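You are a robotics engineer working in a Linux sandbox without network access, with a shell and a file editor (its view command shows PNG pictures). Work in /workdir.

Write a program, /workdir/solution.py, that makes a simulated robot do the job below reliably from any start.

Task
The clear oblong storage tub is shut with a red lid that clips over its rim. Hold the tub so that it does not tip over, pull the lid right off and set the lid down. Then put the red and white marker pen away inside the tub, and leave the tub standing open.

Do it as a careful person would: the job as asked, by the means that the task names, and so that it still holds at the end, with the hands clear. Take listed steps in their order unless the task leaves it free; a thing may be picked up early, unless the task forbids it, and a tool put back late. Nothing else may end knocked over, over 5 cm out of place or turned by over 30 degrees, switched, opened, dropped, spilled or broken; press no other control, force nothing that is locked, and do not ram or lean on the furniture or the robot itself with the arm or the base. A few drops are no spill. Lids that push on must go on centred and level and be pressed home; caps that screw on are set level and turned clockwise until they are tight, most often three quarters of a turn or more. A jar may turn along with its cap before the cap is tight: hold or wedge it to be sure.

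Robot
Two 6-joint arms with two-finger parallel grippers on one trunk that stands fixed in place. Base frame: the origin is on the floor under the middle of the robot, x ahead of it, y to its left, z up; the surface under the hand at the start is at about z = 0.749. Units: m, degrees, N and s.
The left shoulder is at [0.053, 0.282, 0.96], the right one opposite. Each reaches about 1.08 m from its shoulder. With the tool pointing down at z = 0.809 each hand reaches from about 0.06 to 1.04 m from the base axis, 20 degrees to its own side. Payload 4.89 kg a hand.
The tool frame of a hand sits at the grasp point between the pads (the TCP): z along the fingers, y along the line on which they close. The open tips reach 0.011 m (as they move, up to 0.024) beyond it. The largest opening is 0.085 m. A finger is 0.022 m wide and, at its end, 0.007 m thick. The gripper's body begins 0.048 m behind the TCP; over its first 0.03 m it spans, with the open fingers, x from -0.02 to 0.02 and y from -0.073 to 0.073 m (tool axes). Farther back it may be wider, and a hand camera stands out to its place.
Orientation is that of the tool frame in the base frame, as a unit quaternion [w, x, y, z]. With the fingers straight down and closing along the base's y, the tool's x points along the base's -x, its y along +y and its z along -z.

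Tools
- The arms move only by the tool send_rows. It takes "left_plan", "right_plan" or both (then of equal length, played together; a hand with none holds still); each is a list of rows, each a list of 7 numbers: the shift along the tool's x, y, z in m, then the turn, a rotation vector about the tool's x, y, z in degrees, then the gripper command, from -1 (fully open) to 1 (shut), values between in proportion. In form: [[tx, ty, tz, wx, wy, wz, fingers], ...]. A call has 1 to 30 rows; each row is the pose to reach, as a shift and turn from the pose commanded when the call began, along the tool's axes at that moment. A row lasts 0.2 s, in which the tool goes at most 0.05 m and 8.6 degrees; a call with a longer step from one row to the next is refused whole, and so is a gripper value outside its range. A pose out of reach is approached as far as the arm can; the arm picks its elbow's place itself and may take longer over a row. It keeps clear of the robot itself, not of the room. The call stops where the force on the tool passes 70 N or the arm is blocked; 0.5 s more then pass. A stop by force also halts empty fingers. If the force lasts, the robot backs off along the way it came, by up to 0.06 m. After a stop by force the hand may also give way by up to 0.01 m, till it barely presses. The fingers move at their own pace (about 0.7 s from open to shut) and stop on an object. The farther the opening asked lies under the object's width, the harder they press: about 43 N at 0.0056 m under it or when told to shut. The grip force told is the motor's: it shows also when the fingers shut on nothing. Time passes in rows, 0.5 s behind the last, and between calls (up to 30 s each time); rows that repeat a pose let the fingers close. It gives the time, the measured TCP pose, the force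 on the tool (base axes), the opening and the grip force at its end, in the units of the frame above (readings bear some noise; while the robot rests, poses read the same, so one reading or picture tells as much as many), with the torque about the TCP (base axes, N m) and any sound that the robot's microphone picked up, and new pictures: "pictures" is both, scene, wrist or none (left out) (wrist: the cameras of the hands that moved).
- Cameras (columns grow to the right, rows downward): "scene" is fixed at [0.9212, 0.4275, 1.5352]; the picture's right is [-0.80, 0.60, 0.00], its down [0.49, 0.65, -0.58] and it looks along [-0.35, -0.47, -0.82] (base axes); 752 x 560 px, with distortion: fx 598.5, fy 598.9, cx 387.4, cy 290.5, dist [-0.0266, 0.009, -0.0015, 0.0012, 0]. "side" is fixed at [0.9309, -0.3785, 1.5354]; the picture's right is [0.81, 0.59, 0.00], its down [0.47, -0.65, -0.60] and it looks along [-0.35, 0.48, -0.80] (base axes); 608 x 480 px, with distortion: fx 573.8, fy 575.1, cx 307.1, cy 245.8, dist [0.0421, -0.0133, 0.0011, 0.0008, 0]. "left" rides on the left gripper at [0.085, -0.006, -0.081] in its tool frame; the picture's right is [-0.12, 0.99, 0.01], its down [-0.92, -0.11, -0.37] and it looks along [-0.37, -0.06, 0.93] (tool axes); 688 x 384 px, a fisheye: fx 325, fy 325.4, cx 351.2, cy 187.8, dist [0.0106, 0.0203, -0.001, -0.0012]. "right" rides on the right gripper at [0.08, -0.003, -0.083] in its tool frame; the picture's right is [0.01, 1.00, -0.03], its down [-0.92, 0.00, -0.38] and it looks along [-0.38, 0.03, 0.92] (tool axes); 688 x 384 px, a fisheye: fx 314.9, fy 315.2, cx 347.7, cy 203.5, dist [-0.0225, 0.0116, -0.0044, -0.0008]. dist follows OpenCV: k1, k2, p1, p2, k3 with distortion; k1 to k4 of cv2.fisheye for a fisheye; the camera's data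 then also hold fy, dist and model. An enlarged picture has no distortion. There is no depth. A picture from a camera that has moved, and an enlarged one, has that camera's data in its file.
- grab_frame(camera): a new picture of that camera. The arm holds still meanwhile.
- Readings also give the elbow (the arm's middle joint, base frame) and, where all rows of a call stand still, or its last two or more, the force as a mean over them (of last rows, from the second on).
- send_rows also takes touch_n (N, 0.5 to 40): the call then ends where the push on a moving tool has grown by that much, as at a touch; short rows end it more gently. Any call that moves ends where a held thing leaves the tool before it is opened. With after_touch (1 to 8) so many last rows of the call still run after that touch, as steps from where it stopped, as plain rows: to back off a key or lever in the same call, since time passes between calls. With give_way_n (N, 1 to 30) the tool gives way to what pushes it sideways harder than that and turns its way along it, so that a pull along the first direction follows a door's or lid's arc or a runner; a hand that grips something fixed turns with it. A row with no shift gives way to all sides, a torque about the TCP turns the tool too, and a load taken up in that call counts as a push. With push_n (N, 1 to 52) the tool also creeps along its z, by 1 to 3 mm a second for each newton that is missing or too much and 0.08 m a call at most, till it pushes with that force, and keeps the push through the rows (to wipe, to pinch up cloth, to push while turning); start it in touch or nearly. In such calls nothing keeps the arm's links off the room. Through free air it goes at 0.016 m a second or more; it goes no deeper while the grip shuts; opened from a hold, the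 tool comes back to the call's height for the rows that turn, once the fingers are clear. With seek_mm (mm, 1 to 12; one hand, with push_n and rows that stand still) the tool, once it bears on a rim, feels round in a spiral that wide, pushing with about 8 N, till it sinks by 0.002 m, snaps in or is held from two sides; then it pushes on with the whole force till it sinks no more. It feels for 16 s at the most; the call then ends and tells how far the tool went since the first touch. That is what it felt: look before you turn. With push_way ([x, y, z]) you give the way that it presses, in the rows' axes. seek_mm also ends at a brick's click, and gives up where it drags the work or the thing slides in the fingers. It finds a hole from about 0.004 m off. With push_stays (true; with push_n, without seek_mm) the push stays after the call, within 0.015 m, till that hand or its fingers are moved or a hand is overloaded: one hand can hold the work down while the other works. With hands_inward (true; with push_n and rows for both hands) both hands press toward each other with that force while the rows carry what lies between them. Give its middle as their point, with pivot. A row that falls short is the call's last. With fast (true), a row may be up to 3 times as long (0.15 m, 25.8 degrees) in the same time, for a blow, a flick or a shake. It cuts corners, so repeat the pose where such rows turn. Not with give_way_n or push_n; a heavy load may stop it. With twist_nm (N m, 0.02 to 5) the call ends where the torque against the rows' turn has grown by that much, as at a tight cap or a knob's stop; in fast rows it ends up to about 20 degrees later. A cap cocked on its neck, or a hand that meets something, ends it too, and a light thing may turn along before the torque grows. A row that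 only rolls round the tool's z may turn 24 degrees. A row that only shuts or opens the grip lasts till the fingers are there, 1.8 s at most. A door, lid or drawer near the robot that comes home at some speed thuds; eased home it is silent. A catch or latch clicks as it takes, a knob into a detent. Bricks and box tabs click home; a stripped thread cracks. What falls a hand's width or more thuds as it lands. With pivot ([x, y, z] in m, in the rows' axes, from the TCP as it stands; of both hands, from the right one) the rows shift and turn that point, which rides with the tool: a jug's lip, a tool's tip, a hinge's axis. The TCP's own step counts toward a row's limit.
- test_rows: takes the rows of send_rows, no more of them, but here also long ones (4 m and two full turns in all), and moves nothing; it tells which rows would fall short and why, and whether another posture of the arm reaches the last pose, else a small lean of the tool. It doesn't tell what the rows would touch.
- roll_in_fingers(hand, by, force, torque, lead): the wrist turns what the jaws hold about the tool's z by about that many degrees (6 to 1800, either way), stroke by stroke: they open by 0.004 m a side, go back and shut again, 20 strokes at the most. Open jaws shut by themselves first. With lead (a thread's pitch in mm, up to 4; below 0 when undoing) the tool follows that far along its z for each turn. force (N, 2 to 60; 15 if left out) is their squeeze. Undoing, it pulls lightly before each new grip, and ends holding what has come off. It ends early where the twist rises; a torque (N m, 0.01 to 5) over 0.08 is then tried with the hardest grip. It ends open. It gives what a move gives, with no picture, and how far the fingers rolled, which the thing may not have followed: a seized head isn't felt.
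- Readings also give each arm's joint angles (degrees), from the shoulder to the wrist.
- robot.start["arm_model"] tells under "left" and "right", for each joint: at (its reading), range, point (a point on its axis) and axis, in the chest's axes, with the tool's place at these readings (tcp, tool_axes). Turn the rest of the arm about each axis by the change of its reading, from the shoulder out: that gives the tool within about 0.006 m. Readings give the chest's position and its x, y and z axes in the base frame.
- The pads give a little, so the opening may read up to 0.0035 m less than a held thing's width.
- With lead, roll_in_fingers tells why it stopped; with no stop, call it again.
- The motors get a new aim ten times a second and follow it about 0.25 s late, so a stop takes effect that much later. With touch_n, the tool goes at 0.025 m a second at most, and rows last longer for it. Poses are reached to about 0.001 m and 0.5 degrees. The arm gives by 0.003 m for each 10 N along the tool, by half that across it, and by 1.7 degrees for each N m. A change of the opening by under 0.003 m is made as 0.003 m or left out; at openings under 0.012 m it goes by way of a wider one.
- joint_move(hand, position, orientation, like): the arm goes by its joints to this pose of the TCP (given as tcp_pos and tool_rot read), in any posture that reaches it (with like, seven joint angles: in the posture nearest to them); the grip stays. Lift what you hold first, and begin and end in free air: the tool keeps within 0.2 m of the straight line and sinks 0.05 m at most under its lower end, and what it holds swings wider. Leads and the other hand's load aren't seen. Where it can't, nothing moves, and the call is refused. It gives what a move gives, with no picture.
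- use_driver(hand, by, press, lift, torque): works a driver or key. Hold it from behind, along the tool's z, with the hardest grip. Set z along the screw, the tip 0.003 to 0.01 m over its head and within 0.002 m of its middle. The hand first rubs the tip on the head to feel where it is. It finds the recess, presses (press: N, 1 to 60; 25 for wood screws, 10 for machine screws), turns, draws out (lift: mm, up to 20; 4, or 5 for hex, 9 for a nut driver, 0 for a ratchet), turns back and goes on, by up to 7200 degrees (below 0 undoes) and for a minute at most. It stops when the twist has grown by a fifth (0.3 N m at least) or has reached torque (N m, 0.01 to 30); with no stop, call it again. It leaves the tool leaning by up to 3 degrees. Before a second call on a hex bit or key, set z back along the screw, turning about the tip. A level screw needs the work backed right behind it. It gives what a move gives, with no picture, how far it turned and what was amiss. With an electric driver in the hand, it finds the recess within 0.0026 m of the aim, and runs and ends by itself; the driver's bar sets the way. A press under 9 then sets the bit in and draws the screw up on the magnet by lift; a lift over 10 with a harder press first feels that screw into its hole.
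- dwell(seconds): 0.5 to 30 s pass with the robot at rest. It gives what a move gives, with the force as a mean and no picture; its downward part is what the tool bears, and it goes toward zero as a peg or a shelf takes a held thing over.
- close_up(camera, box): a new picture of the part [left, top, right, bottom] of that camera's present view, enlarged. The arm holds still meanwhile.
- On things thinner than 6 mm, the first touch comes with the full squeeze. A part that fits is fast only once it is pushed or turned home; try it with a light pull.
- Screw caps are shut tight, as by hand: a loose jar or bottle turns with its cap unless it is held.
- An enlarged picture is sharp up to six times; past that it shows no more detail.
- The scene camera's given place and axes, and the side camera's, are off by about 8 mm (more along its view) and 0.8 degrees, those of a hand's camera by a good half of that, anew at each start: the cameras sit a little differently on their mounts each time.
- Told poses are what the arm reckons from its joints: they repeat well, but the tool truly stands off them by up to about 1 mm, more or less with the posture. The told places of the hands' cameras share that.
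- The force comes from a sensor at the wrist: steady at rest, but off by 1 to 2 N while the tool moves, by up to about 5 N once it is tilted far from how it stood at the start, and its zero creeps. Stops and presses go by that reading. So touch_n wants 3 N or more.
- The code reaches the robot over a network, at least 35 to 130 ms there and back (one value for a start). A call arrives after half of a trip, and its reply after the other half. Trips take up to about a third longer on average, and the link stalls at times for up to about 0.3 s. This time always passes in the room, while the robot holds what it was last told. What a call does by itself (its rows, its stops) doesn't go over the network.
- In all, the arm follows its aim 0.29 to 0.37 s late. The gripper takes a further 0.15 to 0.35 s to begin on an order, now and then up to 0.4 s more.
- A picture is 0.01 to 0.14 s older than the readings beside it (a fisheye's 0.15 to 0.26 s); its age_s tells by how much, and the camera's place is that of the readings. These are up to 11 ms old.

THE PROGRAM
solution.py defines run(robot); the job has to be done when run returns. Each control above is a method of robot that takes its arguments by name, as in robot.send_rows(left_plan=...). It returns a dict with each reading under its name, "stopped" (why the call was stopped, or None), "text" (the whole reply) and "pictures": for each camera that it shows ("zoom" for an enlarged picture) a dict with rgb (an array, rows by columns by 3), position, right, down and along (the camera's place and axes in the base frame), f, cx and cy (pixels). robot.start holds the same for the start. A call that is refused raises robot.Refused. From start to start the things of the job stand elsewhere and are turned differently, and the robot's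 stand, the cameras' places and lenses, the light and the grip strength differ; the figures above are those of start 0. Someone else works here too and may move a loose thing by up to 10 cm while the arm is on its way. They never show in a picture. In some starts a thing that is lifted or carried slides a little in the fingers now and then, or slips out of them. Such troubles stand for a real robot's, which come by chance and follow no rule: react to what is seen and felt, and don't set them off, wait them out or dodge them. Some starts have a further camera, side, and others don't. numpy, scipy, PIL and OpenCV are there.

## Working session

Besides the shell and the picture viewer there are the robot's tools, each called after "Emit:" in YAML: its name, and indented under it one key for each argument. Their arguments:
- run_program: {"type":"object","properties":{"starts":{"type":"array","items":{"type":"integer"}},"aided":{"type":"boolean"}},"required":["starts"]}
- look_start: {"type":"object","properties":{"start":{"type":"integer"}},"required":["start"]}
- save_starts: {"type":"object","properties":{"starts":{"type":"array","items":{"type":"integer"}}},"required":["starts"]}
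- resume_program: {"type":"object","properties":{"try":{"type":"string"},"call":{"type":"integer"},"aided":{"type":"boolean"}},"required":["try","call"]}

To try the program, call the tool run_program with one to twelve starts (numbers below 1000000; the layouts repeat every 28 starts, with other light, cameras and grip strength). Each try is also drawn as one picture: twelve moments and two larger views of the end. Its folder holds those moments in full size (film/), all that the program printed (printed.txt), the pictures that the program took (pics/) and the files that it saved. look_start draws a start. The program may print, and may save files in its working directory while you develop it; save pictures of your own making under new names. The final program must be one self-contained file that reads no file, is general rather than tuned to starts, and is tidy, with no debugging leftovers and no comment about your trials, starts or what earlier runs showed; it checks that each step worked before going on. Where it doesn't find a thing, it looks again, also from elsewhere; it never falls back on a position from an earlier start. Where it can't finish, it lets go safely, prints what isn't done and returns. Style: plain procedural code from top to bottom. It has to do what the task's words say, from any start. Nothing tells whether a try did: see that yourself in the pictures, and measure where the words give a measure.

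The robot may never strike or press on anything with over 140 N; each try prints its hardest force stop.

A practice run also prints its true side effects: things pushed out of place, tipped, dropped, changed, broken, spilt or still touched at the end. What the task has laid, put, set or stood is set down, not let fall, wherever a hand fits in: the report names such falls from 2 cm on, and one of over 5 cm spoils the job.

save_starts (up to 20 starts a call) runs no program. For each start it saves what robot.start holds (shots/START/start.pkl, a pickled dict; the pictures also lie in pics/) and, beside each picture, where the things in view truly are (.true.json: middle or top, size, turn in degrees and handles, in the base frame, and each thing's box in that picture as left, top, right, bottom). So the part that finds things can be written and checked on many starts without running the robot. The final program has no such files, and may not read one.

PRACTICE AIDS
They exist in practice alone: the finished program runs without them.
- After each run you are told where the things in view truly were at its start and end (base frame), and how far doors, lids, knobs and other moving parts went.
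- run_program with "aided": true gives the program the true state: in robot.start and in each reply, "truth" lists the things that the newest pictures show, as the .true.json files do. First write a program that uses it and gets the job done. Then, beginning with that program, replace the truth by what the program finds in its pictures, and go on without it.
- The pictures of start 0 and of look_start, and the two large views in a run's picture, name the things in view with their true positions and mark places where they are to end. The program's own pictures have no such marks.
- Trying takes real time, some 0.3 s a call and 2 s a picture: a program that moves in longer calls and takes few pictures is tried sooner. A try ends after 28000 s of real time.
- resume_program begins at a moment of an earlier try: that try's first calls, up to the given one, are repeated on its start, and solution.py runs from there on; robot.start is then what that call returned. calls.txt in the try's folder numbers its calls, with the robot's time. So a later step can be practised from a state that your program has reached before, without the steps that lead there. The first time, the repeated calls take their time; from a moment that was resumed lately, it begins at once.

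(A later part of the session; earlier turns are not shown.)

```bash
cd /workdir && cat src/i_pen.py && cat hook_drop.py && cat build.py
```

```text
# ---------------------------------------------------------------- the pen

# The ways to hold the pen in the tub: its slope, and the tub's end that the camera points to.
TUB_ENTRIES = list(product(range(0, 21, 4), (1, -1)))


def lined_up(view, pen):
    """The pen's pose, slid lengthwise to where the view shows its red and white parts."""
    ridge = np.outer(np.linspace(-0.12, 0.12, 241), AHEAD) + PEN_RADIUS * UP
    red = np.nan_to_num(np.sign(read_pixels(view.red, project(view, to_base(pen, ridge))) - 0.08))
    pattern = is_red("pen", ridge) & (np.abs(ridge[:, 0]) < PEN_HALF[0])
    match = np.correlate(red, pattern, "same") - 100 * np.abs(ridge[:, 0])
    return shifted(pen, ridge[match.argmax(), 0] * pen[:3, 0])


def pen_lies_still(job, hand):
    """Measure the pen from close by. Tells whether it is where it was."""
    view = take_view(job, hand)
    pen, _, share = fit([view], "pen", lined_up(view, job.pen), (0, 1, 5) if hand == job.holder else (0, 1, 2, 5))
    pen[2, 3] = job.pen[2, 3]
    if share < 0.28 or gap(pen, job.pen)[0] > (0.008 if hand == job.holder else 0.02):
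        return False
    job.pen = pen
    return True


def push_tub(job, aside):
    """Push the open tub sideways by this much, with both fingers against the inside of its wall."""
    bar = job.tub @ aimed(0.033 * UP, UP, LEFTWARD)
    hand, *pinch = plan_pinch(job, bar)
    way = pinch_way(job, bar, *pinch)
    swing_to(job, hand, way[0])
    job.jaws[hand] = 0.055
    if reach_down(job, hand, way):
        across = np.sign(aside) * job.tub[:3, 1]
        move(job, hand, shifted(way[-1], (abs(aside) + TUB_PLAY) * across), stride=0.004, touch_n=6)
        pushed = max((tool_pose(job, hand)[:3, 3] - way[-1][:3, 3]) @ across - TUB_PLAY, 0)
        move(job, hand, shifted(way[-1], pushed * across), stride=0.008)
        job.tub = shifted(job.tub, pushed * across)
        job.aside += np.sign(aside) * pushed
    rise_open(job, hand)


def pinch_pen(job, hand, *pinch):
    """Tells whether the pen is in the fingers."""
    hover_over(job, hand, pinch_way(job, job.pen, *pinch))
    if (pen_lies_still(job, hand) and reach_down(job, hand, pinch_way(job, job.pen, *pinch))
            and pen_lies_still(job, hand)):
        set_jaws(job, hand, 0)
        job.in_hand = np.linalg.inv(tool_pose(job, hand)) @ job.pen
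    return holds(job, hand)


def carry_way(job, grip, goal):
    """The pen's way to over a goal. It is turned early, to lie like the tub, so that it cannot roll off the table."""
    out, in_hand = over_open_table(job, grip), np.linalg.inv(grip) @ job.pen
    return skimming(job, [grip, out, make_pose(out[:3, 3], goal[:3, :3]), goal], in_hand, PEN_HALF)


def let_pen_go(job, hand, floor):
    """Lower the pen till it or the hand touches, and ease the fingers off it."""
    move(job, hand, floor, stride=0.0018, touch_n=3)
    job.jaws[hand] = opening(job, hand) + 0.007
    move(job, hand, shifted(tool_pose(job, hand), 0.002 * UP), stride=0.0006)


def bring_pen_nearer(job, hand, *obstacles):
    """Lay the pinched pen on open table near the tub, where the holder can take it by its middle."""
    edge, grip = job.table.edge, tool_pose(job, hand)

    def laying(aside, turn):
        place = to_base(edge, [OPEN_DEPTH, to_own(edge, job.tub[:3, 3])[1] - job.side * aside, PEN_RADIUS])
        return turned(shifted(grip, place - job.pen[:3, 3]), place, UP, turn)

    def cost(aside, turn):
        along_edge = abs(heading(bearing(job.pen[:3, 0]) + turn) @ edge[:3, 1])
        return 0.05 * abs(aside - 0.1) + 0.00003 * abs(turn) + 0.006 * along_edge

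    def room(*choice):
        down = laying(*choice)
        pen = down @ job.in_hand
        if not any(followed(job, job.holder, pinch_way(job, pen, end, 0, 0, 0)) for end in (1, -1)):
            return -np.inf
        rim = footprint(pen, PEN_HALF)
        least = min(charted(job, job.table.from_any, rim).min(), *(obstacle(rim).min() for obstacle in obstacles))
        way = [*carry_way(job, grip, down), down]
        return min(least - 0.04, clearance(job, hand, way) + lacking, clearance(job, hand, way[-2:], *obstacles))

    lacking = max(AMPLE_ROOM - clearance(job, hand, [grip]), 0)
    down = laying(*best_choice(product(np.arange(-0.3, 0.52, 0.03), range(-90, 91, 30)), cost, room, "fetch the pen"))
    if move(job, hand, *carry_way(job, grip, down), stride=0.016):
        let_pen_go(job, hand, down)


def tub_way(job, in_hand, slope, end):
    """The poses that hold the pen along the tub: over its middle, inside its rim and on its floor."""
    along = in_hand[:3, 0] * np.sign(in_hand[0, 0])
    in_tool = aimed(in_hand[:3, 3], unit(np.cross(along, LEFTWARD)), along)
    floor = job.tub @ aimed((TUB_FLOOR + PEN_RADIUS) * UP, dipped(AHEAD, 90 - slope), end * AHEAD)
    return [shifted(floor @ np.linalg.inv(in_tool), height * UP) for height in (0.08, 0.04, 0)]


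def take_aim(job):
    """Measure the pen in the fingers, and the tub below it."""
    view, tool = take_view(job, job.holder), tool_pose(job, job.holder)
    job.in_hand = np.linalg.inv(tool) @ lined_up(view, tool @ job.in_hand)
    tub, _, share = fit([view], "tub", job.tub)
    if share > 0.4:
        job.tub = tub
    return share > 0.4


def room_to_tub(job, grip, *entry):
    above, _, floor = tub_way(job, np.linalg.inv(grip) @ job.pen, *entry)
    if not followed(job, job.holder, [above, floor]):
        return -np.inf
    return clearance(job, job.holder, [*carry_way(job, grip, above), floor])


def least_slope(job, choice, grip):
    """The least slope at which a pinch gets the pen into the tub, or None if it has to be taken anew for that."""
    entries = TUB_ENTRIES if choice in plain_pinches(job) else []
    return next((slope for slope, end in entries if room_to_tub(job, grip, slope, end) > -np.inf), None)


def pen_toll(job, choice):
    slope = least_slope(job, choice, pinch_way(job, job.pen, *choice[1:])[-1])
    return 0.008 if slope is None else 0.0002 * slope


def put_pen_in(job):
    """Carry the pen to the tub and lay it inside. If that will not do, it goes back on the table."""
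    hand, grip = job.holder, tool_pose(job, job.holder)

    def cost(slope, end):
        return 0.00005 * gap(grip, tub_way(job, job.in_hand, slope, end)[0])[1] + 0.001 * slope

    entry = best_choice(TUB_ENTRIES, cost, partial(room_to_tub, job, grip), "bring the pen to the tub")
    way = carry_way(job, grip, tub_way(job, job.in_hand, *entry)[0])
    if move(job, hand, *way, stride=0.016) and holds(job, hand) and take_aim(job):
        above, inside, floor = tub_way(job, job.in_hand, *entry)
        if move(job, hand, above, inside, stride=0.003, touch_n=3):
            let_pen_go(job, hand, floor)
    if holds(job, hand) and move(job, hand, *way[::-1], stride=0.016):
        let_pen_go(job, hand, grip)


def advance_pen(job):
    """Do the next thing that the pen needs: clear away what crowds it, fetch it, or put it into the tub."""
    on_bare_table = job.pen[2, 3] - job.tub[2, 3] < PEN_RADIUS + 0.006
    awkward = []
    if on_bare_table:
        job.pen = aimed(on_table(job, job.pen[:3, 3], PEN_RADIUS), UP, job.pen[:3, 0])
        awkward = product(HANDS, (1, -1), range(-50, 21, 10), (0, -8, 8, -15, 15), (0, -0.025, 0.025, -0.05, 0.05))
    tub, lid = partial(from_block, job.tub, TUB_HALF, TUB_HEIGHT), partial(from_block, job.lid, LID_HALF, LID_HEIGHT)
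    hand, *pinch = choice = plan_pinch(job, job.pen, awkward, (tub, lid), partial(pen_toll, job))
    way = pinch_way(job, job.pen, *pinch)
    tight = min(clearance(job, hand, way), 0.002) if on_bare_table else -np.inf
    if clearance(job, hand, way, tub) < tight:
        push_tub(job, -0.07 * np.sign(to_own(job.tub, job.pen[:3, 3])[1]))
        return
    if clearance(job, hand, way, lid) < tight:
        move_lid(job)
        settle_lid(job)
        return
    if hand != job.holder:
        rest(job, job.holder)
    if pinch_pen(job, *choice):
        if least_slope(job, choice, tool_pose(job, hand)) is None:
            bring_pen_nearer(job, hand, tub, lid)
        else:
            put_pen_in(job)
        job.pen = tool_pose(job, hand) @ job.in_hand
    else:
        job.next_end = -pinch[0]
    rise_open(job, hand)
    if hand != job.holder:
        rest(job, hand)


def pen_is_inside(job):
    ends = to_own(job.tub, to_base(job.pen, np.outer([1, -1], PEN_HALF[0] * AHEAD)))
    return (np.abs(ends) < [*TUB_HALF, TUB_HEIGHT - 2 * PEN_RADIUS]).all()


def stow_pen(job):
    job.aside = 0.0
    for _ in range(3 * TRIES):
        locate_tub(job)
        job.pen = locate(job, "pen", job.pen)
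        if not pen_is_inside(job):
            advance_pen(job)
        elif abs(job.aside) > 0.02:
            push_tub(job, -job.aside)
        else:
            rest(job, job.holder)
            return
    raise Setback("the pen did not get into the tub")


def _PLAN(g): return [['lay_lid/move', int(g.integers(1,9))], ['put_pen_in/move', -int(g.integers(5,11))]]
import glob,ast,re
s=''.join(open(f).read() for f in sorted(glob.glob('src/[a-y]_*.py'))).rstrip()+'\n'
open('solution.py','w').write(s)
t=ast.parse(s); names=[]
for n in t.body:
    if isinstance(n,(ast.FunctionDef,ast.ClassDef)): names.append(n.name)
    elif isinstance(n,ast.Assign): names+=[x.id for g in n.targets for x in ast.walk(g) if isinstance(x,ast.Name)]
    elif isinstance(n,(ast.Import,ast.ImportFrom)): names+=[a.asname or a.name for a in n.names]
loads={x.id for x in ast.walk(t) if isinstance(x,ast.Name) and isinstance(x.ctx,ast.Load)}
print('unused',[n for n in names if n not in loads])
for f in ast.walk(t):
    if isinstance(f,ast.FunctionDef):
        st={x.id for x in ast.walk(f) if isinstance(x,ast.Name) and isinstance(x.ctx,ast.Store)}|{a.arg for a in f.args.args}
        ld={x.id for x in ast.walk(f) if isinstance(x,ast.Name) and isinstance(x.ctx,ast.Load)}
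        if st-ld-{'_'}: print(f.name,st-ld-{'_'})
print('long',[i for i,l in enumerate(s.split('\n')) if len(l)>120],'lines',s.count('\n'))
```

```bash
cd /workdir && cat src/a_head.py src/b_arm.py src/y_run.py src/z_dev.py src/zz_plan.py
```

```text
"""Open the clear storage tub, set its lid down and put the marker pen inside.

One hand (the holder) grips the tub's body from the end that faces the table's edge. The other
(the opener) clamps a long edge of the lid, peels it off and lays it on bare table. The holder
then lets go, fetches the pen and lowers it into the tub.

Poses are 4 x 4 matrices in the base frame; lengths are in metres and angles in degrees.
"""
from contextlib import suppress
from functools import partial
from itertools import product
from operator import itemgetter
from types import SimpleNamespace

import cv2
import numpy as np
from scipy import ndimage
from scipy.optimize import least_squares
from scipy.spatial.distance import cdist
from scipy.spatial.transform import Rotation

AHEAD, LEFTWARD, UP = np.eye(3)
HANDS = ("left", "right")
ROUGH_TABLE_Z = 0.75
CELL = 0.004            # mesh of the grids laid over the table
MOUNT_SPREAD = np.array([0.004, 0.004, 0.009, 0.45, 0.45, 0.7])     # likely error of a hand camera's told pose

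# Tub, lid and pen each have x along their length and z up. The tub's origin is the middle of its
# foot, the lid's the middle of its skirt's lower edge, the pen's its middle, with x toward the cap.
TUB_HALF, TUB_HEIGHT, TUB_CORNER = (0.081, 0.045), 0.061, 0.027
LID_HALF, LID_HEIGHT, LID_CORNER = (0.0843, 0.0484), 0.0165, 0.029
TUB_FLOOR = 0.004       # thickness of the tub's floor
TUB_WAIST = 0.0776      # the opening of jaws that grip the tub's body
TUB_PLAY = 0.023        # fingers in its middle go this far sideways till they meet the wall
LID_SEAT = 0.051        # height of the lid's origin on the shut tub
LID_FLAPS = 0.006       # its end flaps hang this far below the skirt
LID_RIM = 0.012         # width of its raised rim
PEN_HALF, PEN_RADIUS = (0.0675, 0.009), 0.009
PEN_BARREL = (-0.0595, 0.0205)      # its white part, along x

FULLY_OPEN, AJAR = 0.085, 0.036
TIP = 0.0225            # nearly shut fingers reach this far beyond the TCP
# Balls (centre in the tool frame, radius) round the fingers, their knuckles and links, the hand's body and its camera.
FINGER_BALLS = np.array([[0, 0.019, 0.004, 0.012], [0, 0.038, -0.032, 0.013], [0, 0.043, -0.06, 0.017],
                         [0, 0.05, -0.088, 0.017]])
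HAND_BALLS = np.vstack([FINGER_BALLS, FINGER_BALLS * [1, -1, 1, 1],
                        [0, 0, -0.11, 0.042], [0, 0, -0.17, 0.042], [0.085, 0, -0.1, 0.03]])
JOINT_RADIUS = 0.06
CLUTTER_HEIGHT = 0.24   # anything big on the table is taken to be this tall
OVERHANG = 0.1          # and to jut out over its foot by this share of the height
AMPLE_ROOM = 0.02
OPEN_DEPTH = 0.1        # things are carried this far behind the table's edge
TRIES = 5


class Setback(Exception):
    """A step has failed in a way that trying again did not mend."""


# ---------------------------------------------------------------- geometry

def unit(v):
    return v / np.linalg.norm(v, axis=-1, keepdims=True)


def level(v):
    return unit(v * [1.0, 1.0, 0.0])


def heading(angle):
    angle = np.radians(angle)
    return np.stack([np.cos(angle), np.sin(angle), np.zeros_like(angle)], -1)


def bearing(v):
    return np.degrees(np.arctan2(v[1], v[0]))


def dipped(direction, angle):
    """A level direction, tipped downward by the angle."""
    return direction * np.cos(np.radians(angle)) - UP * np.sin(np.radians(angle))


def make_pose(place, axes):
    pose = np.eye(4)
    pose[:3, :3], pose[:3, 3] = axes, place
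    return pose


def aimed(place, z, x):
    """The pose at a place with this z axis and its x axis as near to x as may be."""
    y = unit(np.cross(z, x))
    return make_pose(place, np.column_stack([np.cross(y, z), y, z]))


def shifted(pose, by):
    return make_pose(pose[:3, 3] + by, pose[:3, :3])


def turned(pose, pivot, axis, angle):
    turn = Rotation.from_rotvec(axis * angle, degrees=True).as_matrix()
    return make_pose(pivot + turn @ (pose[:3, 3] - pivot), turn @ pose[:3, :3])


def stepped(pose, step):
    """The pose after a shift (step[:3]) and a turn (step[3:]) in its own axes."""
    return pose @ make_pose(step[:3], Rotation.from_rotvec(step[3:], degrees=True).as_matrix())


def step_between(first, second):
    change = np.linalg.inv(first) @ second
    return np.r_[change[:3, 3], Rotation.from_matrix(change[:3, :3]).as_rotvec(degrees=True)]


def gap(first, second):
    """Distance and angle between two poses."""
    step = step_between(first, second)
    return np.linalg.norm(step[:3]), np.linalg.norm(step[3:])


def filled_in(poses, stride, swing):
    """A way through the poses in even steps of at most this length and angle."""
    way = [poses[0]]
    for first, second in zip(poses, poses[1:]):
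        distance, angle = gap(first, second)
        count = int(max(distance / stride, angle / swing)) + 1
        step = step_between(first, second)
        way += [stepped(first, step * (k + 1) / count) for k in range(count)]
    return way


def to_base(pose, points):
    return np.asarray(points) @ pose[:3, :3].T + pose[:3, 3]


def to_own(pose, points):
    return (np.asarray(points) - pose[:3, 3]) @ pose[:3, :3]


def rounded_oblong(half, corner, z, inset=0.0):
    """The corner points of an oblong with rounded corners, anticlockwise."""
    arcs = []
    for k, (sx, sy) in enumerate([(1, 1), (-1, 1), (-1, -1), (1, -1)]):
        centre = [sx * (half[0] - corner), sy * (half[1] - corner), z]
        arcs.append(centre + (corner - inset) * heading(90 * k + np.linspace(0, 90, 7)))
    return np.vstack(arcs)


def spaced(loop, count):
    """Evenly spaced points on a closed line."""
    loop = np.vstack([loop, loop[:1]])
    run_length = np.r_[0, np.cumsum(np.linalg.norm(np.diff(loop, axis=0), axis=1))]
    marks = np.linspace(0, run_length[-1], count, endpoint=False)
    return np.column_stack([np.interp(marks, run_length, column) for column in loop.T])


def beyond(pose, half, points):
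    """How far points lie outside an oblong footprint."""
    return np.linalg.norm(np.maximum(np.abs(to_own(pose, points)[..., :2]) - half, 0), axis=-1)


# ---------------------------------------------------------------- arms

def read_arm(start, hand):
    """Link lengths and joint limits of one arm."""
    model = start["arm_model"][hand]
    chest = np.array(start["chest axes"])
    points = start["chest position"] + np.array([*model["point"], model["tcp"]]) @ chest
    axes = np.array(model["axis"]) @ chest
    in_plane = points - np.outer(points @ axes[1], axes[1])
    return SimpleNamespace(
        base=points[0],
        offset=(points[5] - points[0]) @ axes[1],
        upper=np.linalg.norm(in_plane[3] - in_plane[1]),
        fore=np.linalg.norm(in_plane[4] - in_plane[3]),
        link=abs((points[7] - points[5]) @ axes[5]),
        tool=abs((points[7] - points[5]) @ axes[6]),
        limits=np.array(model["range"]))


def posture(arm, pose, flip=1):
    """Joint angles and joint places for a tool pose, or None if it is out of easy reach.

    flip is 1 for the wrist as it hangs with the tool down, and -1 for the wrist turned over,
    which keeps the forearm above a tool that points outward.
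    """
    side, x, z = np.sign(arm.offset), pose[:3, 0], pose[:3, 2]
    wrist = pose[:3, 3] - arm.tool * z
    away = wrist - arm.base
    if np.hypot(*away[:2]) < 1.5 * abs(arm.offset):
        return None
    pan = np.arctan2(away[1], away[0]) - np.arcsin(arm.offset / np.hypot(*away[:2]))
    ahead = heading(np.degrees(pan))
    across = np.cross(UP, ahead)
    link = flip * unit(np.cross(z, across))
    knuckle = wrist - arm.link * link
    cuff = knuckle - arm.offset * across
    out, rise = (cuff - arm.base) @ ahead, cuff[2] - arm.base[2]
    reach = np.hypot(out, rise)
    if not 0.15 < reach < arm.upper + arm.fore - 0.012:
        return None
    bend = np.arccos((reach ** 2 - arm.upper ** 2 - arm.fore ** 2) / (2 * arm.upper * arm.fore))
    lean = np.arctan2(out, rise) - np.arctan2(arm.fore * np.sin(bend), arm.upper + arm.fore * np.cos(bend))
    joints = np.degrees([side * pan, lean, 0, bend, lean + bend + np.arctan2(link[2], link @ ahead),
                         flip * np.arccos(side * z @ across), side * np.arctan2(np.cross(x, link) @ z, -link @ x)])
    joints = arm.limits[:, 0] + (joints - arm.limits[:, 0]) % 360
    spare = np.minimum(joints - arm.limits[:, 0], arm.limits[:, 1] - joints)
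    if np.delete(spare, 2).min() < 5:
        return None
    elbow = arm.base + arm.upper * (ahead * np.sin(lean) + UP * np.cos(lean))
    return SimpleNamespace(joints=joints, wrist=wrist, knuckle=knuckle, cuff=cuff, elbow=elbow)


def tool_pose(job, hand):
    axes = Rotation.from_quat(np.roll(job.now[hand + "_tool_rot"], -1)).as_matrix()
    return make_pose(job.now[hand + "_tcp_pos"], axes)


def opening(job, hand):
    return job.now[hand + "_width"]


def holds(job, hand):
    """Whether the jaws are shut on something."""
    return job.jaws[hand] == 0 and opening(job, hand) > 0.008


def move(job, hand, *poses, stride=0.035, swing=8.0, **options):
    """Go straight from pose to pose and come to rest. Tells whether the way was finished."""
    way = filled_in([tool_pose(job, hand), *poses], stride, swing)[1:] + [poses[-1]] * 2
    fingers = 1 - 2 * job.jaws[hand] / FULLY_OPEN
    while way:
        here = tool_pose(job, hand)
        rows = [[*step_between(here, pose).tolist(), fingers] for pose in way[:30]]
        job.now = job.robot.send_rows(**{hand + "_plan": rows}, **options)
        job.popped |= "heard: pop" in job.now["text"]
        if job.now["stopped"]:
            return False
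        way = way[30:]
    return True


def travel(job, hand, *poses, **options):
    """A move through free air, which has to arrive."""
    move(job, hand, *poses, **options)
    distance, angle = gap(tool_pose(job, hand), poses[-1])
    if distance > 0.015 or angle > 5:
        raise Setback(f"the {hand} hand did not get where it was sent")


def swing_to(job, hand, pose, flip=1):
    """Go by the joints to a pose in free air, in the given posture of the wrist."""
    goal = posture(job.arms[hand], pose, flip)
    if goal is None:
        raise Setback(f"a pose is out of the {hand} hand's reach")
    turn = np.roll(Rotation.from_matrix(pose[:3, :3]).as_quat(), 1)
    job.now = job.robot.joint_move(hand=hand, position=pose[:3, 3].tolist(), orientation=turn.tolist(),
                                   like=goal.joints.tolist())
    if job.now["stopped"]:
        raise Setback(f"the {hand} arm met something on its way")
    job.now = job.robot.dwell(seconds=0.5)


def set_jaws(job, hand, width):
    job.jaws[hand] = width
    job.now = job.robot.send_rows(**{hand + "_plan": [[0, 0, 0, 0, 0, 0, 1 - 2 * width / FULLY_OPEN]] * 3})


def rest(job, hand):
    """Draw a hand back to hang in front of its shoulder."""
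    swing_to(job, hand, aimed(job.arms[hand].base + [0.33, 0, 0.14], -UP, -AHEAD))


# ---------------------------------------------------------------- the job

def begin(robot):
    """The record of what is known about robot and things."""
    start = robot.start
    job = SimpleNamespace(robot=robot, now=start, popped=False, next_end=1, jaws=dict.fromkeys(HANDS, FULLY_OPEN),
                          arms={hand: read_arm(start, hand) for hand in HANDS},
                          mounts={camera: np.zeros(6) for camera in start["pictures"]},
                          all_cameras=sorted(start["pictures"], key=lambda camera: camera in HANDS))
    job.cameras = {hand: np.linalg.inv(tool_pose(job, hand)) @ make_view(start["pictures"][hand]).told
                   for hand in HANDS}
    return job


def let_go(job, hand):
    """Lower what a hand carries till it touches, open the hand and draw it back."""
    if holds(job, hand) and opening(job, hand) < AJAR:
        here = tool_pose(job, hand)
        move(job, hand, make_pose(on_table(job, here[:3, 3], 0.02), here[:3, :3]), stride=0.004, touch_n=4)
    set_jaws(job, hand, min(opening(job, hand) + 0.012, FULLY_OPEN))
    here = tool_pose(job, hand)
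    move(job, hand, shifted(here, -0.1 * here[:3, 2]), stride=0.005, touch_n=10)


def run(robot):
    job = begin(robot)
    steps = [(survey, "finding tub and pen"), (hold_tub, "holding the tub"), (pull_lid_off, "pulling the lid off"),
             (set_lid_down, "setting the lid down"), (stow_pen, "putting the pen into the tub")]
    for done, (step, _) in enumerate(steps):
        try:
            step(job)
        except (Setback, robot.Refused) as trouble:
            print(f"Stopped, because {trouble}. Not done: {', '.join(name for _, name in steps[done:])}.")
            for hand in sorted(HANDS, key=lambda hand: opening(job, hand)):
                with suppress(robot.Refused):
                    let_go(job, hand)
            return
    print("The lid lies on the table, and the pen is inside the open tub.")




# ---- development tracing
import pickle as _pk, sys as _sys
np.set_printoptions(precision=4,suppress=True,linewidth=200)
_LOG=[]; _TR={}; _F=open('trace.txt','w'); _print=print
def _tr(*a): _print(*a,file=_F,flush=True)
def _p(pose): return 'None' if pose is None else f'{pose[:3,3].round(4)} yaw {bearing(pose[:3,0]):.1f} pitch {np.degrees(np.arcsin(pose[2,0])):.1f}'
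def _t(thing):
    t=_TR.get({'lid':'lid','tub':'trimmings tub','pen':'marker pen'}[thing]); return '' if t is None else f"| true {t['centre']} {t['yaw']} tilt {t['tilt']} z {t['foot_top_z']}"
_DROPS=[]
def _drop(robot,who,kw):
    key=[k for k in kw if k.endswith('_plan')]
    if not(_DROPS and key and who.endswith(_DROPS[0][0]) and 'touch_n' not in kw and kw[key[0]][0][6]==1): return
    key=key[0]; rows=kw[key]; k=_DROPS[0][1]
    if k>len(rows) and len(rows)==30: _DROPS[0][1]-=30; return
    if k<0 and len(rows)==30: return
    _DROPS.pop(0); k=max(1,min(k,len(rows)) if k>0 else len(rows)+k); text=''
    if 'pen' in who: robot.send_rows(**{key:[r[:6]+[1 if i<k-1 else 0] for i,r in enumerate(rows[:k+2])]})
    else:
        text=robot.send_rows(**{key:rows[:k]})['text']; robot.send_rows(**{key:[[0,0,0,0,0,0,0]]*2+[[0,0,-0.04,0,0,0,0]]*4})
    r=robot.send_rows(**{key:[[0,0,0,0,0,0,1]]*4}); r['stopped']='DEV DROP'; r['text']+=text; return r
class _Bot:
    def __init__(s,r): s.r=r; s.start=r.start; s.Refused=r.Refused; s.n=0; s.last=r.start
    def __getattr__(s,name):
        def call(**kw):
            s.n+=1; f=_sys._getframe(1); names=[]
            while f and f.f_code.co_name not in('run','<module>'):
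                if f.f_code.co_name[0] not in '<_': names.append(f.f_code.co_name)
                f=f.f_back
            who='/'.join(names[::-1])
            r=_drop(s.r,who,kw) or getattr(s.r,name)(**kw)
            for t in r.get('truth',[]): _TR[t['name']]=t
            if name=='grab_frame':
                _LOG.append((s.n,who,kw['camera'],{k:v for k,v in r['pictures'][kw['camera']].items() if k!='rgb'},r.get('truth'),_JOB[0].mounts[kw['camera']].copy(),{h:tool_pose(_JOB[0],h) for h in HANDS})); _tr(s.n,who,kw['camera'])
            elif name!='dwell':
                h=kw.get('hand') or ('left' if 'left_plan' in kw else 'right')
                ex=[l[:160] for l in r['text'].split('\n') if l.strip() and not l.startswith(('left','right','chest','t:','truth'))]
                _tr(s.n,who,h[0],'t',r['t'],r[h+'_tcp_pos'],'F',r[h+'_force'],'w',r[h+'_width'],'STOP '+str(r['stopped']) if r['stopped'] else '',ex or '')
            return r
        return call
_fit,_sight,_best,_run,_begin,_chart=fit,sight,best_choice,run,begin,chart_table
_JOB=[]
def begin(robot):
    _JOB.append(_begin(robot)); return _JOB[0]
def fit(views,thing,pose,*a):
    r=_fit(views,thing,pose,*a)
    if _sys._getframe(1).f_code.co_name not in('sight',): _tr('     fit',thing,len(views),_p(r[0]),'share %.2f'%r[2],'' if r[1] is None else r[1],_t(thing))
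    return r
def sight(view,thing,*a):
    r=_sight(view,thing,*a); _tr('     sight',thing,'%.2f'%r[0],_p(r[1]),_t(thing)); return r
def best_choice(choices,cost,room,what):
    import time; t=time.process_time(); r=_best(choices,cost,room,what); _tr('     CHOICE',what,[x if isinstance(x,str) else round(float(x),3) for x in r],'room %.3f'%room(*r),'%.1fs'%(time.process_time()-t)); return r
def chart_table(views,tub,pen):
    tb=_chart(views,tub,pen); g=table_grid(tub[:3,3],0.7)
    im=np.uint8(np.nan_to_num(read_pixels(views[-1].colour,project(views[-1],g))))[:,:,::-1].copy()
    m=tb.from_any<0; im[m]=im[m]//2+np.uint8([100,0,0]); im[np.abs(to_own(tb.edge,g)[...,0])<0.002]=(0,255,0)
    cv2.imwrite('chart.png',im); _tr('     edge',_p(tb.edge),'tub depth',to_own(tb.edge,tub[:3,3])[0].round(3)); return tb
def run(robot):
    _DROPS[:]=_PLAN(np.random.default_rng(int(robot.start['pictures']['scene']['rgb'].sum()))); _tr('DROPS',_DROPS)
    try: _run(_Bot(robot))
    finally: _pk.dump(_LOG,open('log.pkl','wb'))
_close,_locate=lined_up,locate
def lined_up(*a):
    r=_close(*a); _tr('     close',_p(r),_t('pen')); return r
def locate(job,thing,pose):
    r=_locate(job,thing,pose); _tr('     LOCATED',thing,_p(r),'tilt %.0f'%np.degrees(np.arccos(r[2,2])),_t(thing)); return r
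def _PLAN(g): return []
```

```bash
cd /workdir && cat src/g_lid.py src/e_map.py
```

```text
# ---------------------------------------------------------------- the lid

def clamp_pose(job, lid, dip):
    """The opener's pose with one finger over and one under the lid's long edge."""
    inward = job.side * LEFTWARD
    z = dipped(inward, dip)
    return lid @ aimed(-0.0354 * inward + 0.004 * UP - TIP * z, z, -AHEAD)


def opener_way(job, lid):
    """The opener's way: in free air, beside the lid, clamping, peeling it about its far edge, and lifting it."""
    inward = job.side * lid[:3, 1]
    clamp = clamp_pose(job, lid, 30)
    beside = shifted(clamp, -0.05 * clamp[:3, 2])
    free = shifted(beside, 0.17 * UP + 0.08 * level(job.arms[job.opener].base - beside[:3, 3]))
    hinge = lid[:3, 3] + 0.046 * inward + 0.01 * UP
    peel = [turned(clamp, hinge, np.cross(UP, inward), angle) for angle in (5, 10, 15, 20)]
    return [free, beside, clamp, *peel, shifted(peel[-1], 0.025 * UP + 0.008 * inward)]


def chart_strip(job):
    """Have the opener look over the table on its side of the tub, and chart it."""
    target = to_base(job.tub, [0.03, -0.28 * job.side, 0])
    views = [*job.top_views, look_down(job, job.opener, target, 0.44, job.tub[:3, 0])]
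    for view in reversed(views):
        _, pen = sight(view, "pen", on_table(job, job.pen[:3, 3], PEN_RADIUS), 0.25)
        if pen is not None:
            job.pen = pen
            break
    job.table = chart_table(views, job.tub, job.pen)


def on_table(job, point, height):
    return np.r_[point[:2], job.tub[2, 3] + height]


def plan_opening(job):
    """The nearest place for the tub where the opener reaches its lid with room to spare."""
    edge, pen = job.table.edge, footprint(job.pen, PEN_HALF)

    def placed(slide, pull, turn):
        return shifted(turned(job.home, job.home[:3, 3], UP, turn), -edge[:3, :2] @ [pull, job.side * slide])

    def room(*choice):
        tub = placed(*choice)
        arm_room = clearance(job, job.opener, opener_way(job, shifted(tub, LID_SEAT * UP)))
        slide = arm_room > -np.inf and followed(job, job.holder, [tub_grip(job.home), tub_grip(tub)], job.flip)
        if not slide or wrist_meets_table(job, slide):
            return -np.inf
        from_pen = min(beyond(step, LID_HALF, pen).min() for step in filled_in([job.home, tub], 0.04, 15))
        return min(arm_room, charted(job, job.table.from_any, footprint(tub, LID_HALF)).min(), from_pen - 0.01)

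    pulls = np.arange(0, max(depth_of(job, job.home[:3, 3]) - 0.085, 0.01), 0.03)
    return placed(*best_choice(product(np.arange(0, 0.31, 0.02), pulls, range(-40, 41, 5)),
                               lambda slide, pull, turn: 0.06 * (slide + pull) + 0.0002 * abs(turn),
                               room, "reach the lid with the other hand"))


def clamp_lid(job, clamp, slack):
    """Feel the way in under the lid's edge till the lower finger meets the tub's wall, and shut the jaws.

    They first back off by the slack, so that they do not catch the tub's rim as well.
    """
    hand = job.opener
    move(job, hand, shifted(clamp, -0.004 * clamp[:3, 2]), stride=0.003, touch_n=5)
    job.jaws[hand] = 0.027
    move(job, hand, shifted(clamp, 0.01 * clamp[:3, 2]), stride=0.001, touch_n=4)
    move(job, hand, shifted(tool_pose(job, hand), -slack * clamp[:3, 2]))
    set_jaws(job, hand, 0)


def pull_lid_off(job):
    """Peel the lid off the held tub. It is off once it has popped or has come up freely with the hand.

    If the tub still drags on it, it is eased back and clamped less deeply.
    """
    hand, slack = job.opener, 0.0052
    chart_strip(job)
    slide_tub(job, plan_opening(job))
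    job.lid = shifted(job.tub, LID_SEAT * UP)
    free, beside, *peel = opener_way(job, job.lid)
    swing_to(job, hand, free)
    job.jaws[hand] = AJAR
    for _ in range(TRIES):
        travel(job, hand, beside)
        unloaded = np.array(job.now[hand + "_force"])
        clamp_lid(job, peel[0], slack)
        way = [shifted(pose, tool_pose(job, hand)[:3, 3] - peel[0][:3, 3]) for pose in peel]
        lifted = holds(job, hand) and move(job, hand, *way[1:], stride=0.003, swing=2) and holds(job, hand)
        if lifted and np.linalg.norm(job.now[hand + "_force"] - unloaded) > 7:
            move(job, hand, *way[::-1], stride=0.003, swing=2)
            slack += 0.0015
        elif lifted or job.popped:
            return
        else:
            slack /= 2
        unclamp(job)
    raise Setback("the lid did not come off")


def unclamp(job):
    """Open the opener, keeping its lower finger where it is, and draw it back level."""
    hand = job.opener
    here = tool_pose(job, hand)
    eased = shifted(here, (AJAR - opening(job, hand)) / 2 * np.sign(here[2, 1]) * here[:3, 1] + 0.001 * UP)
    job.jaws[hand] = AJAR
    move(job, hand, eased, stride=0.002)
    travel(job, hand, shifted(eased, -0.04 * level(here[:3, 2])), stride=0.004)


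def lay_way(job, lid):
    """The opener's way with the lid: beside the tub, just above a spot, down on it, and away empty."""
    beside = clamp_pose(job, job.tub @ shifted(np.eye(4), [0.01, -0.11 * job.side, 0.05]), 38)
    down = clamp_pose(job, shifted(lid, 0.004 * UP), 38)
    return [beside, shifted(down, 0.03 * UP), down, shifted(down, 0.15 * UP - 0.04 * level(down[:3, 2]))]


def plan_lid_spot(job, arm_room):
    """A pose for the lid on bare table, clear of edge, tub, pen and clutter, and with room for the arm."""
    edge, pen = job.table.edge, footprint(job.pen, PEN_HALF)

    def placed(aside, depth, turn):
        place = [depth, to_own(edge, job.tub[:3, 3])[1] - job.side * aside, LID_FLAPS]
        return edge @ aimed(place, UP, heading(job.side * turn))

    def room(*choice):
        lid = placed(*choice)
        rim = footprint(lid, LID_HALF)
        under_hand = shifted(lid, -0.11 * job.side * lid[:3, 1])
        least = min(depth_of(job, rim).min() - 0.01, charted(job, job.table.from_any, rim).min() - 0.005,
                    beyond(job.tub, TUB_HALF, rim).min() - 0.035, beyond(job.home, TUB_HALF, rim).min() - 0.035,
                    beyond(lid, LID_HALF, pen).min() - 0.03, beyond(under_hand, (0.025, 0.07), pen).min() - 0.015)
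        return min(least, arm_room(lid)) if least > -0.012 else -np.inf

    def cost(aside, depth, turn):
        in_pen_way = aside < job.side * (job.tub[:3, 3] - job.pen[:3, 3]) @ edge[:3, 1]
        return 0.02 * aside + 0.01 * abs(depth - 0.12) + 0.00004 * abs(turn) + 0.015 * in_pen_way

    return placed(*best_choice(product(np.arange(0.14, 0.65, 0.02), np.arange(0.07, 0.2, 0.01), range(-90, 31, 15)),
                               cost, room, "set the lid down"))


def lay_lid(job):
    """Carry the clamped lid to bare table and lower it. Tells whether it was felt to land on the table."""
    hand = job.opener
    pen = look(job, "pen", on_table(job, job.pen[:3, 3], PEN_RADIUS), 0.25)
    if pen is not None and gap(pen, job.pen)[0] > 0.035:
        job.pen = pen
    centres, radii = arm_balls(followed(job, job.holder, [tub_grip(job.tub)], job.flip))

    def arm_room(lid):
        return clearance(job, hand, lay_way(job, lid), lambda points: (cdist(points, centres) - radii).min(1))

    beside, low, down, _ = lay_way(job, plan_lid_spot(job, arm_room))
    in_hand = np.linalg.inv(clamp_pose(job, np.eye(4), 38))
    carry = skimming(job, [beside, low], in_hand, LID_HALF)
    if move(job, hand, *carry, low, stride=0.015, swing=5) and holds(job, hand):
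        move(job, hand, shifted(down, -0.012 * UP), stride=0.002, touch_n=4)
    job.lid = tool_pose(job, hand) @ in_hand
    return holds(job, hand) and gap(tool_pose(job, hand), down)[0] < 0.009


def withdraw_opener(job):
    """Take the opener up over the table's edge, and then back to its shoulder. Returns its view from above."""
    hand, inward = job.opener, job.table.edge[:3, 0]
    unclamp(job)
    here = tool_pose(job, hand)
    move(job, hand, make_pose(on_table(job, here[:3, 3], 0.18), here[:3, :3]))
    set_jaws(job, hand, FULLY_OPEN)
    place = on_table(job, job.lid[:3, 3] - depth_of(job, job.lid[:3, 3]) * inward, 0)
    view = look_down(job, hand, place, 0.42, level(place - job.arms[hand].base) + inward)
    rest(job, hand)
    return view


def set_lid_down(job):
    """Lay the lid on the table and let go of the tub. A lid that has gone astray is seen to by the holder."""
    landed = holds(job, job.opener) and lay_lid(job)
    _, lid = sight(withdraw_opener(job), "lid", on_table(job, job.lid[:3, 3], LID_FLAPS), 0.03)
    release_tub(job)
    if landed and lid is not None:
        job.lid = lid
    else:
        settle_lid(job)


# ---------------------------------------------------------------- the room on the table

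def roughness(view, grid):
    """How fast hue and brightness change across a grid in the table's plane; NaN where it is not seen."""
    colour = np.log(read_pixels(cv2.GaussianBlur(view.colour, (0, 0), 1.0), project(view, grid)) + 20)
    colour -= 0.7 * colour.mean(-1, keepdims=True)
    return np.sqrt(sum((slope ** 2).sum(-1) for slope in np.gradient(colour, axis=(0, 1))))


def front_edge(grid, rough, tub):
    """The sharpest straight line in front of the tub, as a pose with x into the table."""
    own = to_own(tub, grid)
    near = np.linalg.norm(own, axis=-1) < 0.4
    sharp, seen = np.nansum(np.minimum(rough, 0.1), 0)[near], np.isfinite(rough).sum(0)[near]
    bins = np.arange(-0.3, -0.05, CELL)
    lines = []
    for angle in np.arange(-50, 50, 0.5):
        depth = own[near] @ heading(angle)
        means = np.histogram(depth, bins, weights=sharp)[0] / (np.histogram(depth, bins, weights=seen)[0] + 50)
        lines.append((means.max(), angle, bins[means.argmax()] + CELL / 2))
    _, angle, depth = max(lines)
    return tub @ aimed(depth * heading(angle), UP, heading(angle))


def chart_table(views, tub, pen):
    """Find the table's edge, and the bare table as the smooth surface that the tub stands on.

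    Tub and pen are left out of the chart; all else that is not seen to be bare counts as clutter.
    """
    grid = table_grid(tub[:3, 3], 0.7)
    rough = np.array([roughness(view, grid) for view in views])
    edge = front_edge(grid, rough, tub)
    depth = to_own(edge, grid)[..., 0]
    from_tub = beyond(tub, TUB_HALF, grid)
    bare = (depth < 0.03) | (from_tub < 0.04) | (beyond(pen, PEN_HALF, grid) < 0.02)
    for smooth in rough < 0.02:
        patches, count = ndimage.label(ndimage.binary_opening(smooth & (depth > 0.01) & (from_tub > 0.04)))
        along_edge = np.bincount(patches[(depth < 0.08) & (from_tub < 0.45)], minlength=count + 1)
        bare |= ndimage.binary_dilation((patches > 0) & (along_edge[patches] > 200), iterations=2)
    clumps, _ = ndimage.label(ndimage.binary_opening(~bare))
    area = (clumps > 0) * np.bincount(clumps.ravel())[clumps] * CELL ** 2
    from_any, from_big = (CELL * (ndimage.distance_transform_edt(area < least) -
                                  ndimage.distance_transform_edt(area >= least)) for least in (0.025 ** 2, 0.055 ** 2))
    return SimpleNamespace(edge=edge, corner=grid[0, 0], from_any=from_any, from_big=from_big)


def charted(job, distances, points):
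    """How far, seen from above, points lie from the clutter."""
    return np.nan_to_num(read_pixels(distances.T, (points - job.table.corner)[..., :2] / CELL), nan=0.5)


def depth_of(job, points):
    """How far behind the table's front edge points lie."""
    return to_own(job.table.edge, points)[..., 0]


def footprint(pose, half):
    return to_base(pose, spaced(rounded_oblong(half, half[1] / 2, 0), 30))


def skimming(job, poses, in_hand, half):
    """A way that keeps a carried thing low, so that it cannot fall far, and lifts it only near the tub."""
    way = []
    for pose in filled_in(poses, 0.014, 7.5):
        rim = footprint(pose @ in_hand, half)
        height = np.interp(beyond(job.tub, TUB_HALF, rim).min(), [0.03, 0.07], [TUB_HEIGHT + 0.032, 0.045])
        way.append(shifted(pose, (job.tub[2, 3] + height - rim[:, 2].min()) * UP))
    return way


def followed(job, hand, poses, flip=1):
    """The steps of a way with the arm's posture at each, or None if the arm cannot follow it."""
    way = filled_in(poses, 0.04, 15)
    stances = [posture(job.arms[hand], pose, flip) for pose in way]
    if not all(stances) or np.abs(np.diff([stance.joints for stance in stances], axis=0)).max(initial=0) > 50:
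        return None
    return list(zip(way, stances))


def arm_balls(steps):
    """Centres and radii of balls that cover hand, wrist and lower forearm at each step of a way."""
    centres = [[*to_base(pose, HAND_BALLS[:, :3]), stance.wrist, stance.knuckle, stance.cuff,
                (3 * stance.cuff + stance.elbow) / 4] for pose, stance in steps]
    return np.concatenate(centres), np.tile([*HAND_BALLS[:, 3], *[JOINT_RADIUS] * 4], len(steps))


def wrist_meets_table(job, steps):
    joints = np.array([[stance.knuckle, stance.cuff] for _, stance in steps])
    return np.maximum(joints[..., 2] - job.tub[2, 3], -depth_of(job, joints)).min() < JOINT_RADIUS + 0.01


def from_block(pose, half, height, points):
    """How far points lie from an oblong block of this footprint and height."""
    return np.hypot(beyond(pose, half, points), np.maximum(np.abs(to_own(pose, points)[:, 2]) - height, 0))


def clearance(job, hand, poses, *obstacles):
    """The arm's least distance from the clutter and other obstacles along a way; -inf if it cannot go there.

    An obstacle is a function that tells how far points lie from it.
    """
    steps = followed(job, hand, poses)
    if steps is None:
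        return -np.inf
    centres, radii = arm_balls(steps)
    heights = centres[:, 2] - job.tub[2, 3]
    from_clutter = np.maximum(charted(job, job.table.from_big, centres) - OVERHANG * heights, heights - CLUTTER_HEIGHT)
    return (np.array([from_clutter, *(obstacle(centres) for obstacle in obstacles)]) - radii).min()


def best_choice(choices, cost, room, what):
    """The choice with the most room for its cost. Room beyond AMPLE_ROOM counts for nothing."""
    best, chosen = -np.inf, None
    for choice in sorted(choices, key=lambda choice: cost(*choice)):
        if AMPLE_ROOM - cost(*choice) <= best:
            break
        worth = min(room(*choice), AMPLE_ROOM) - cost(*choice)
        if worth > best:
            best, chosen = worth, choice
    if chosen is None:
        raise Setback(f"there is no way to {what}")
    return chosen
```

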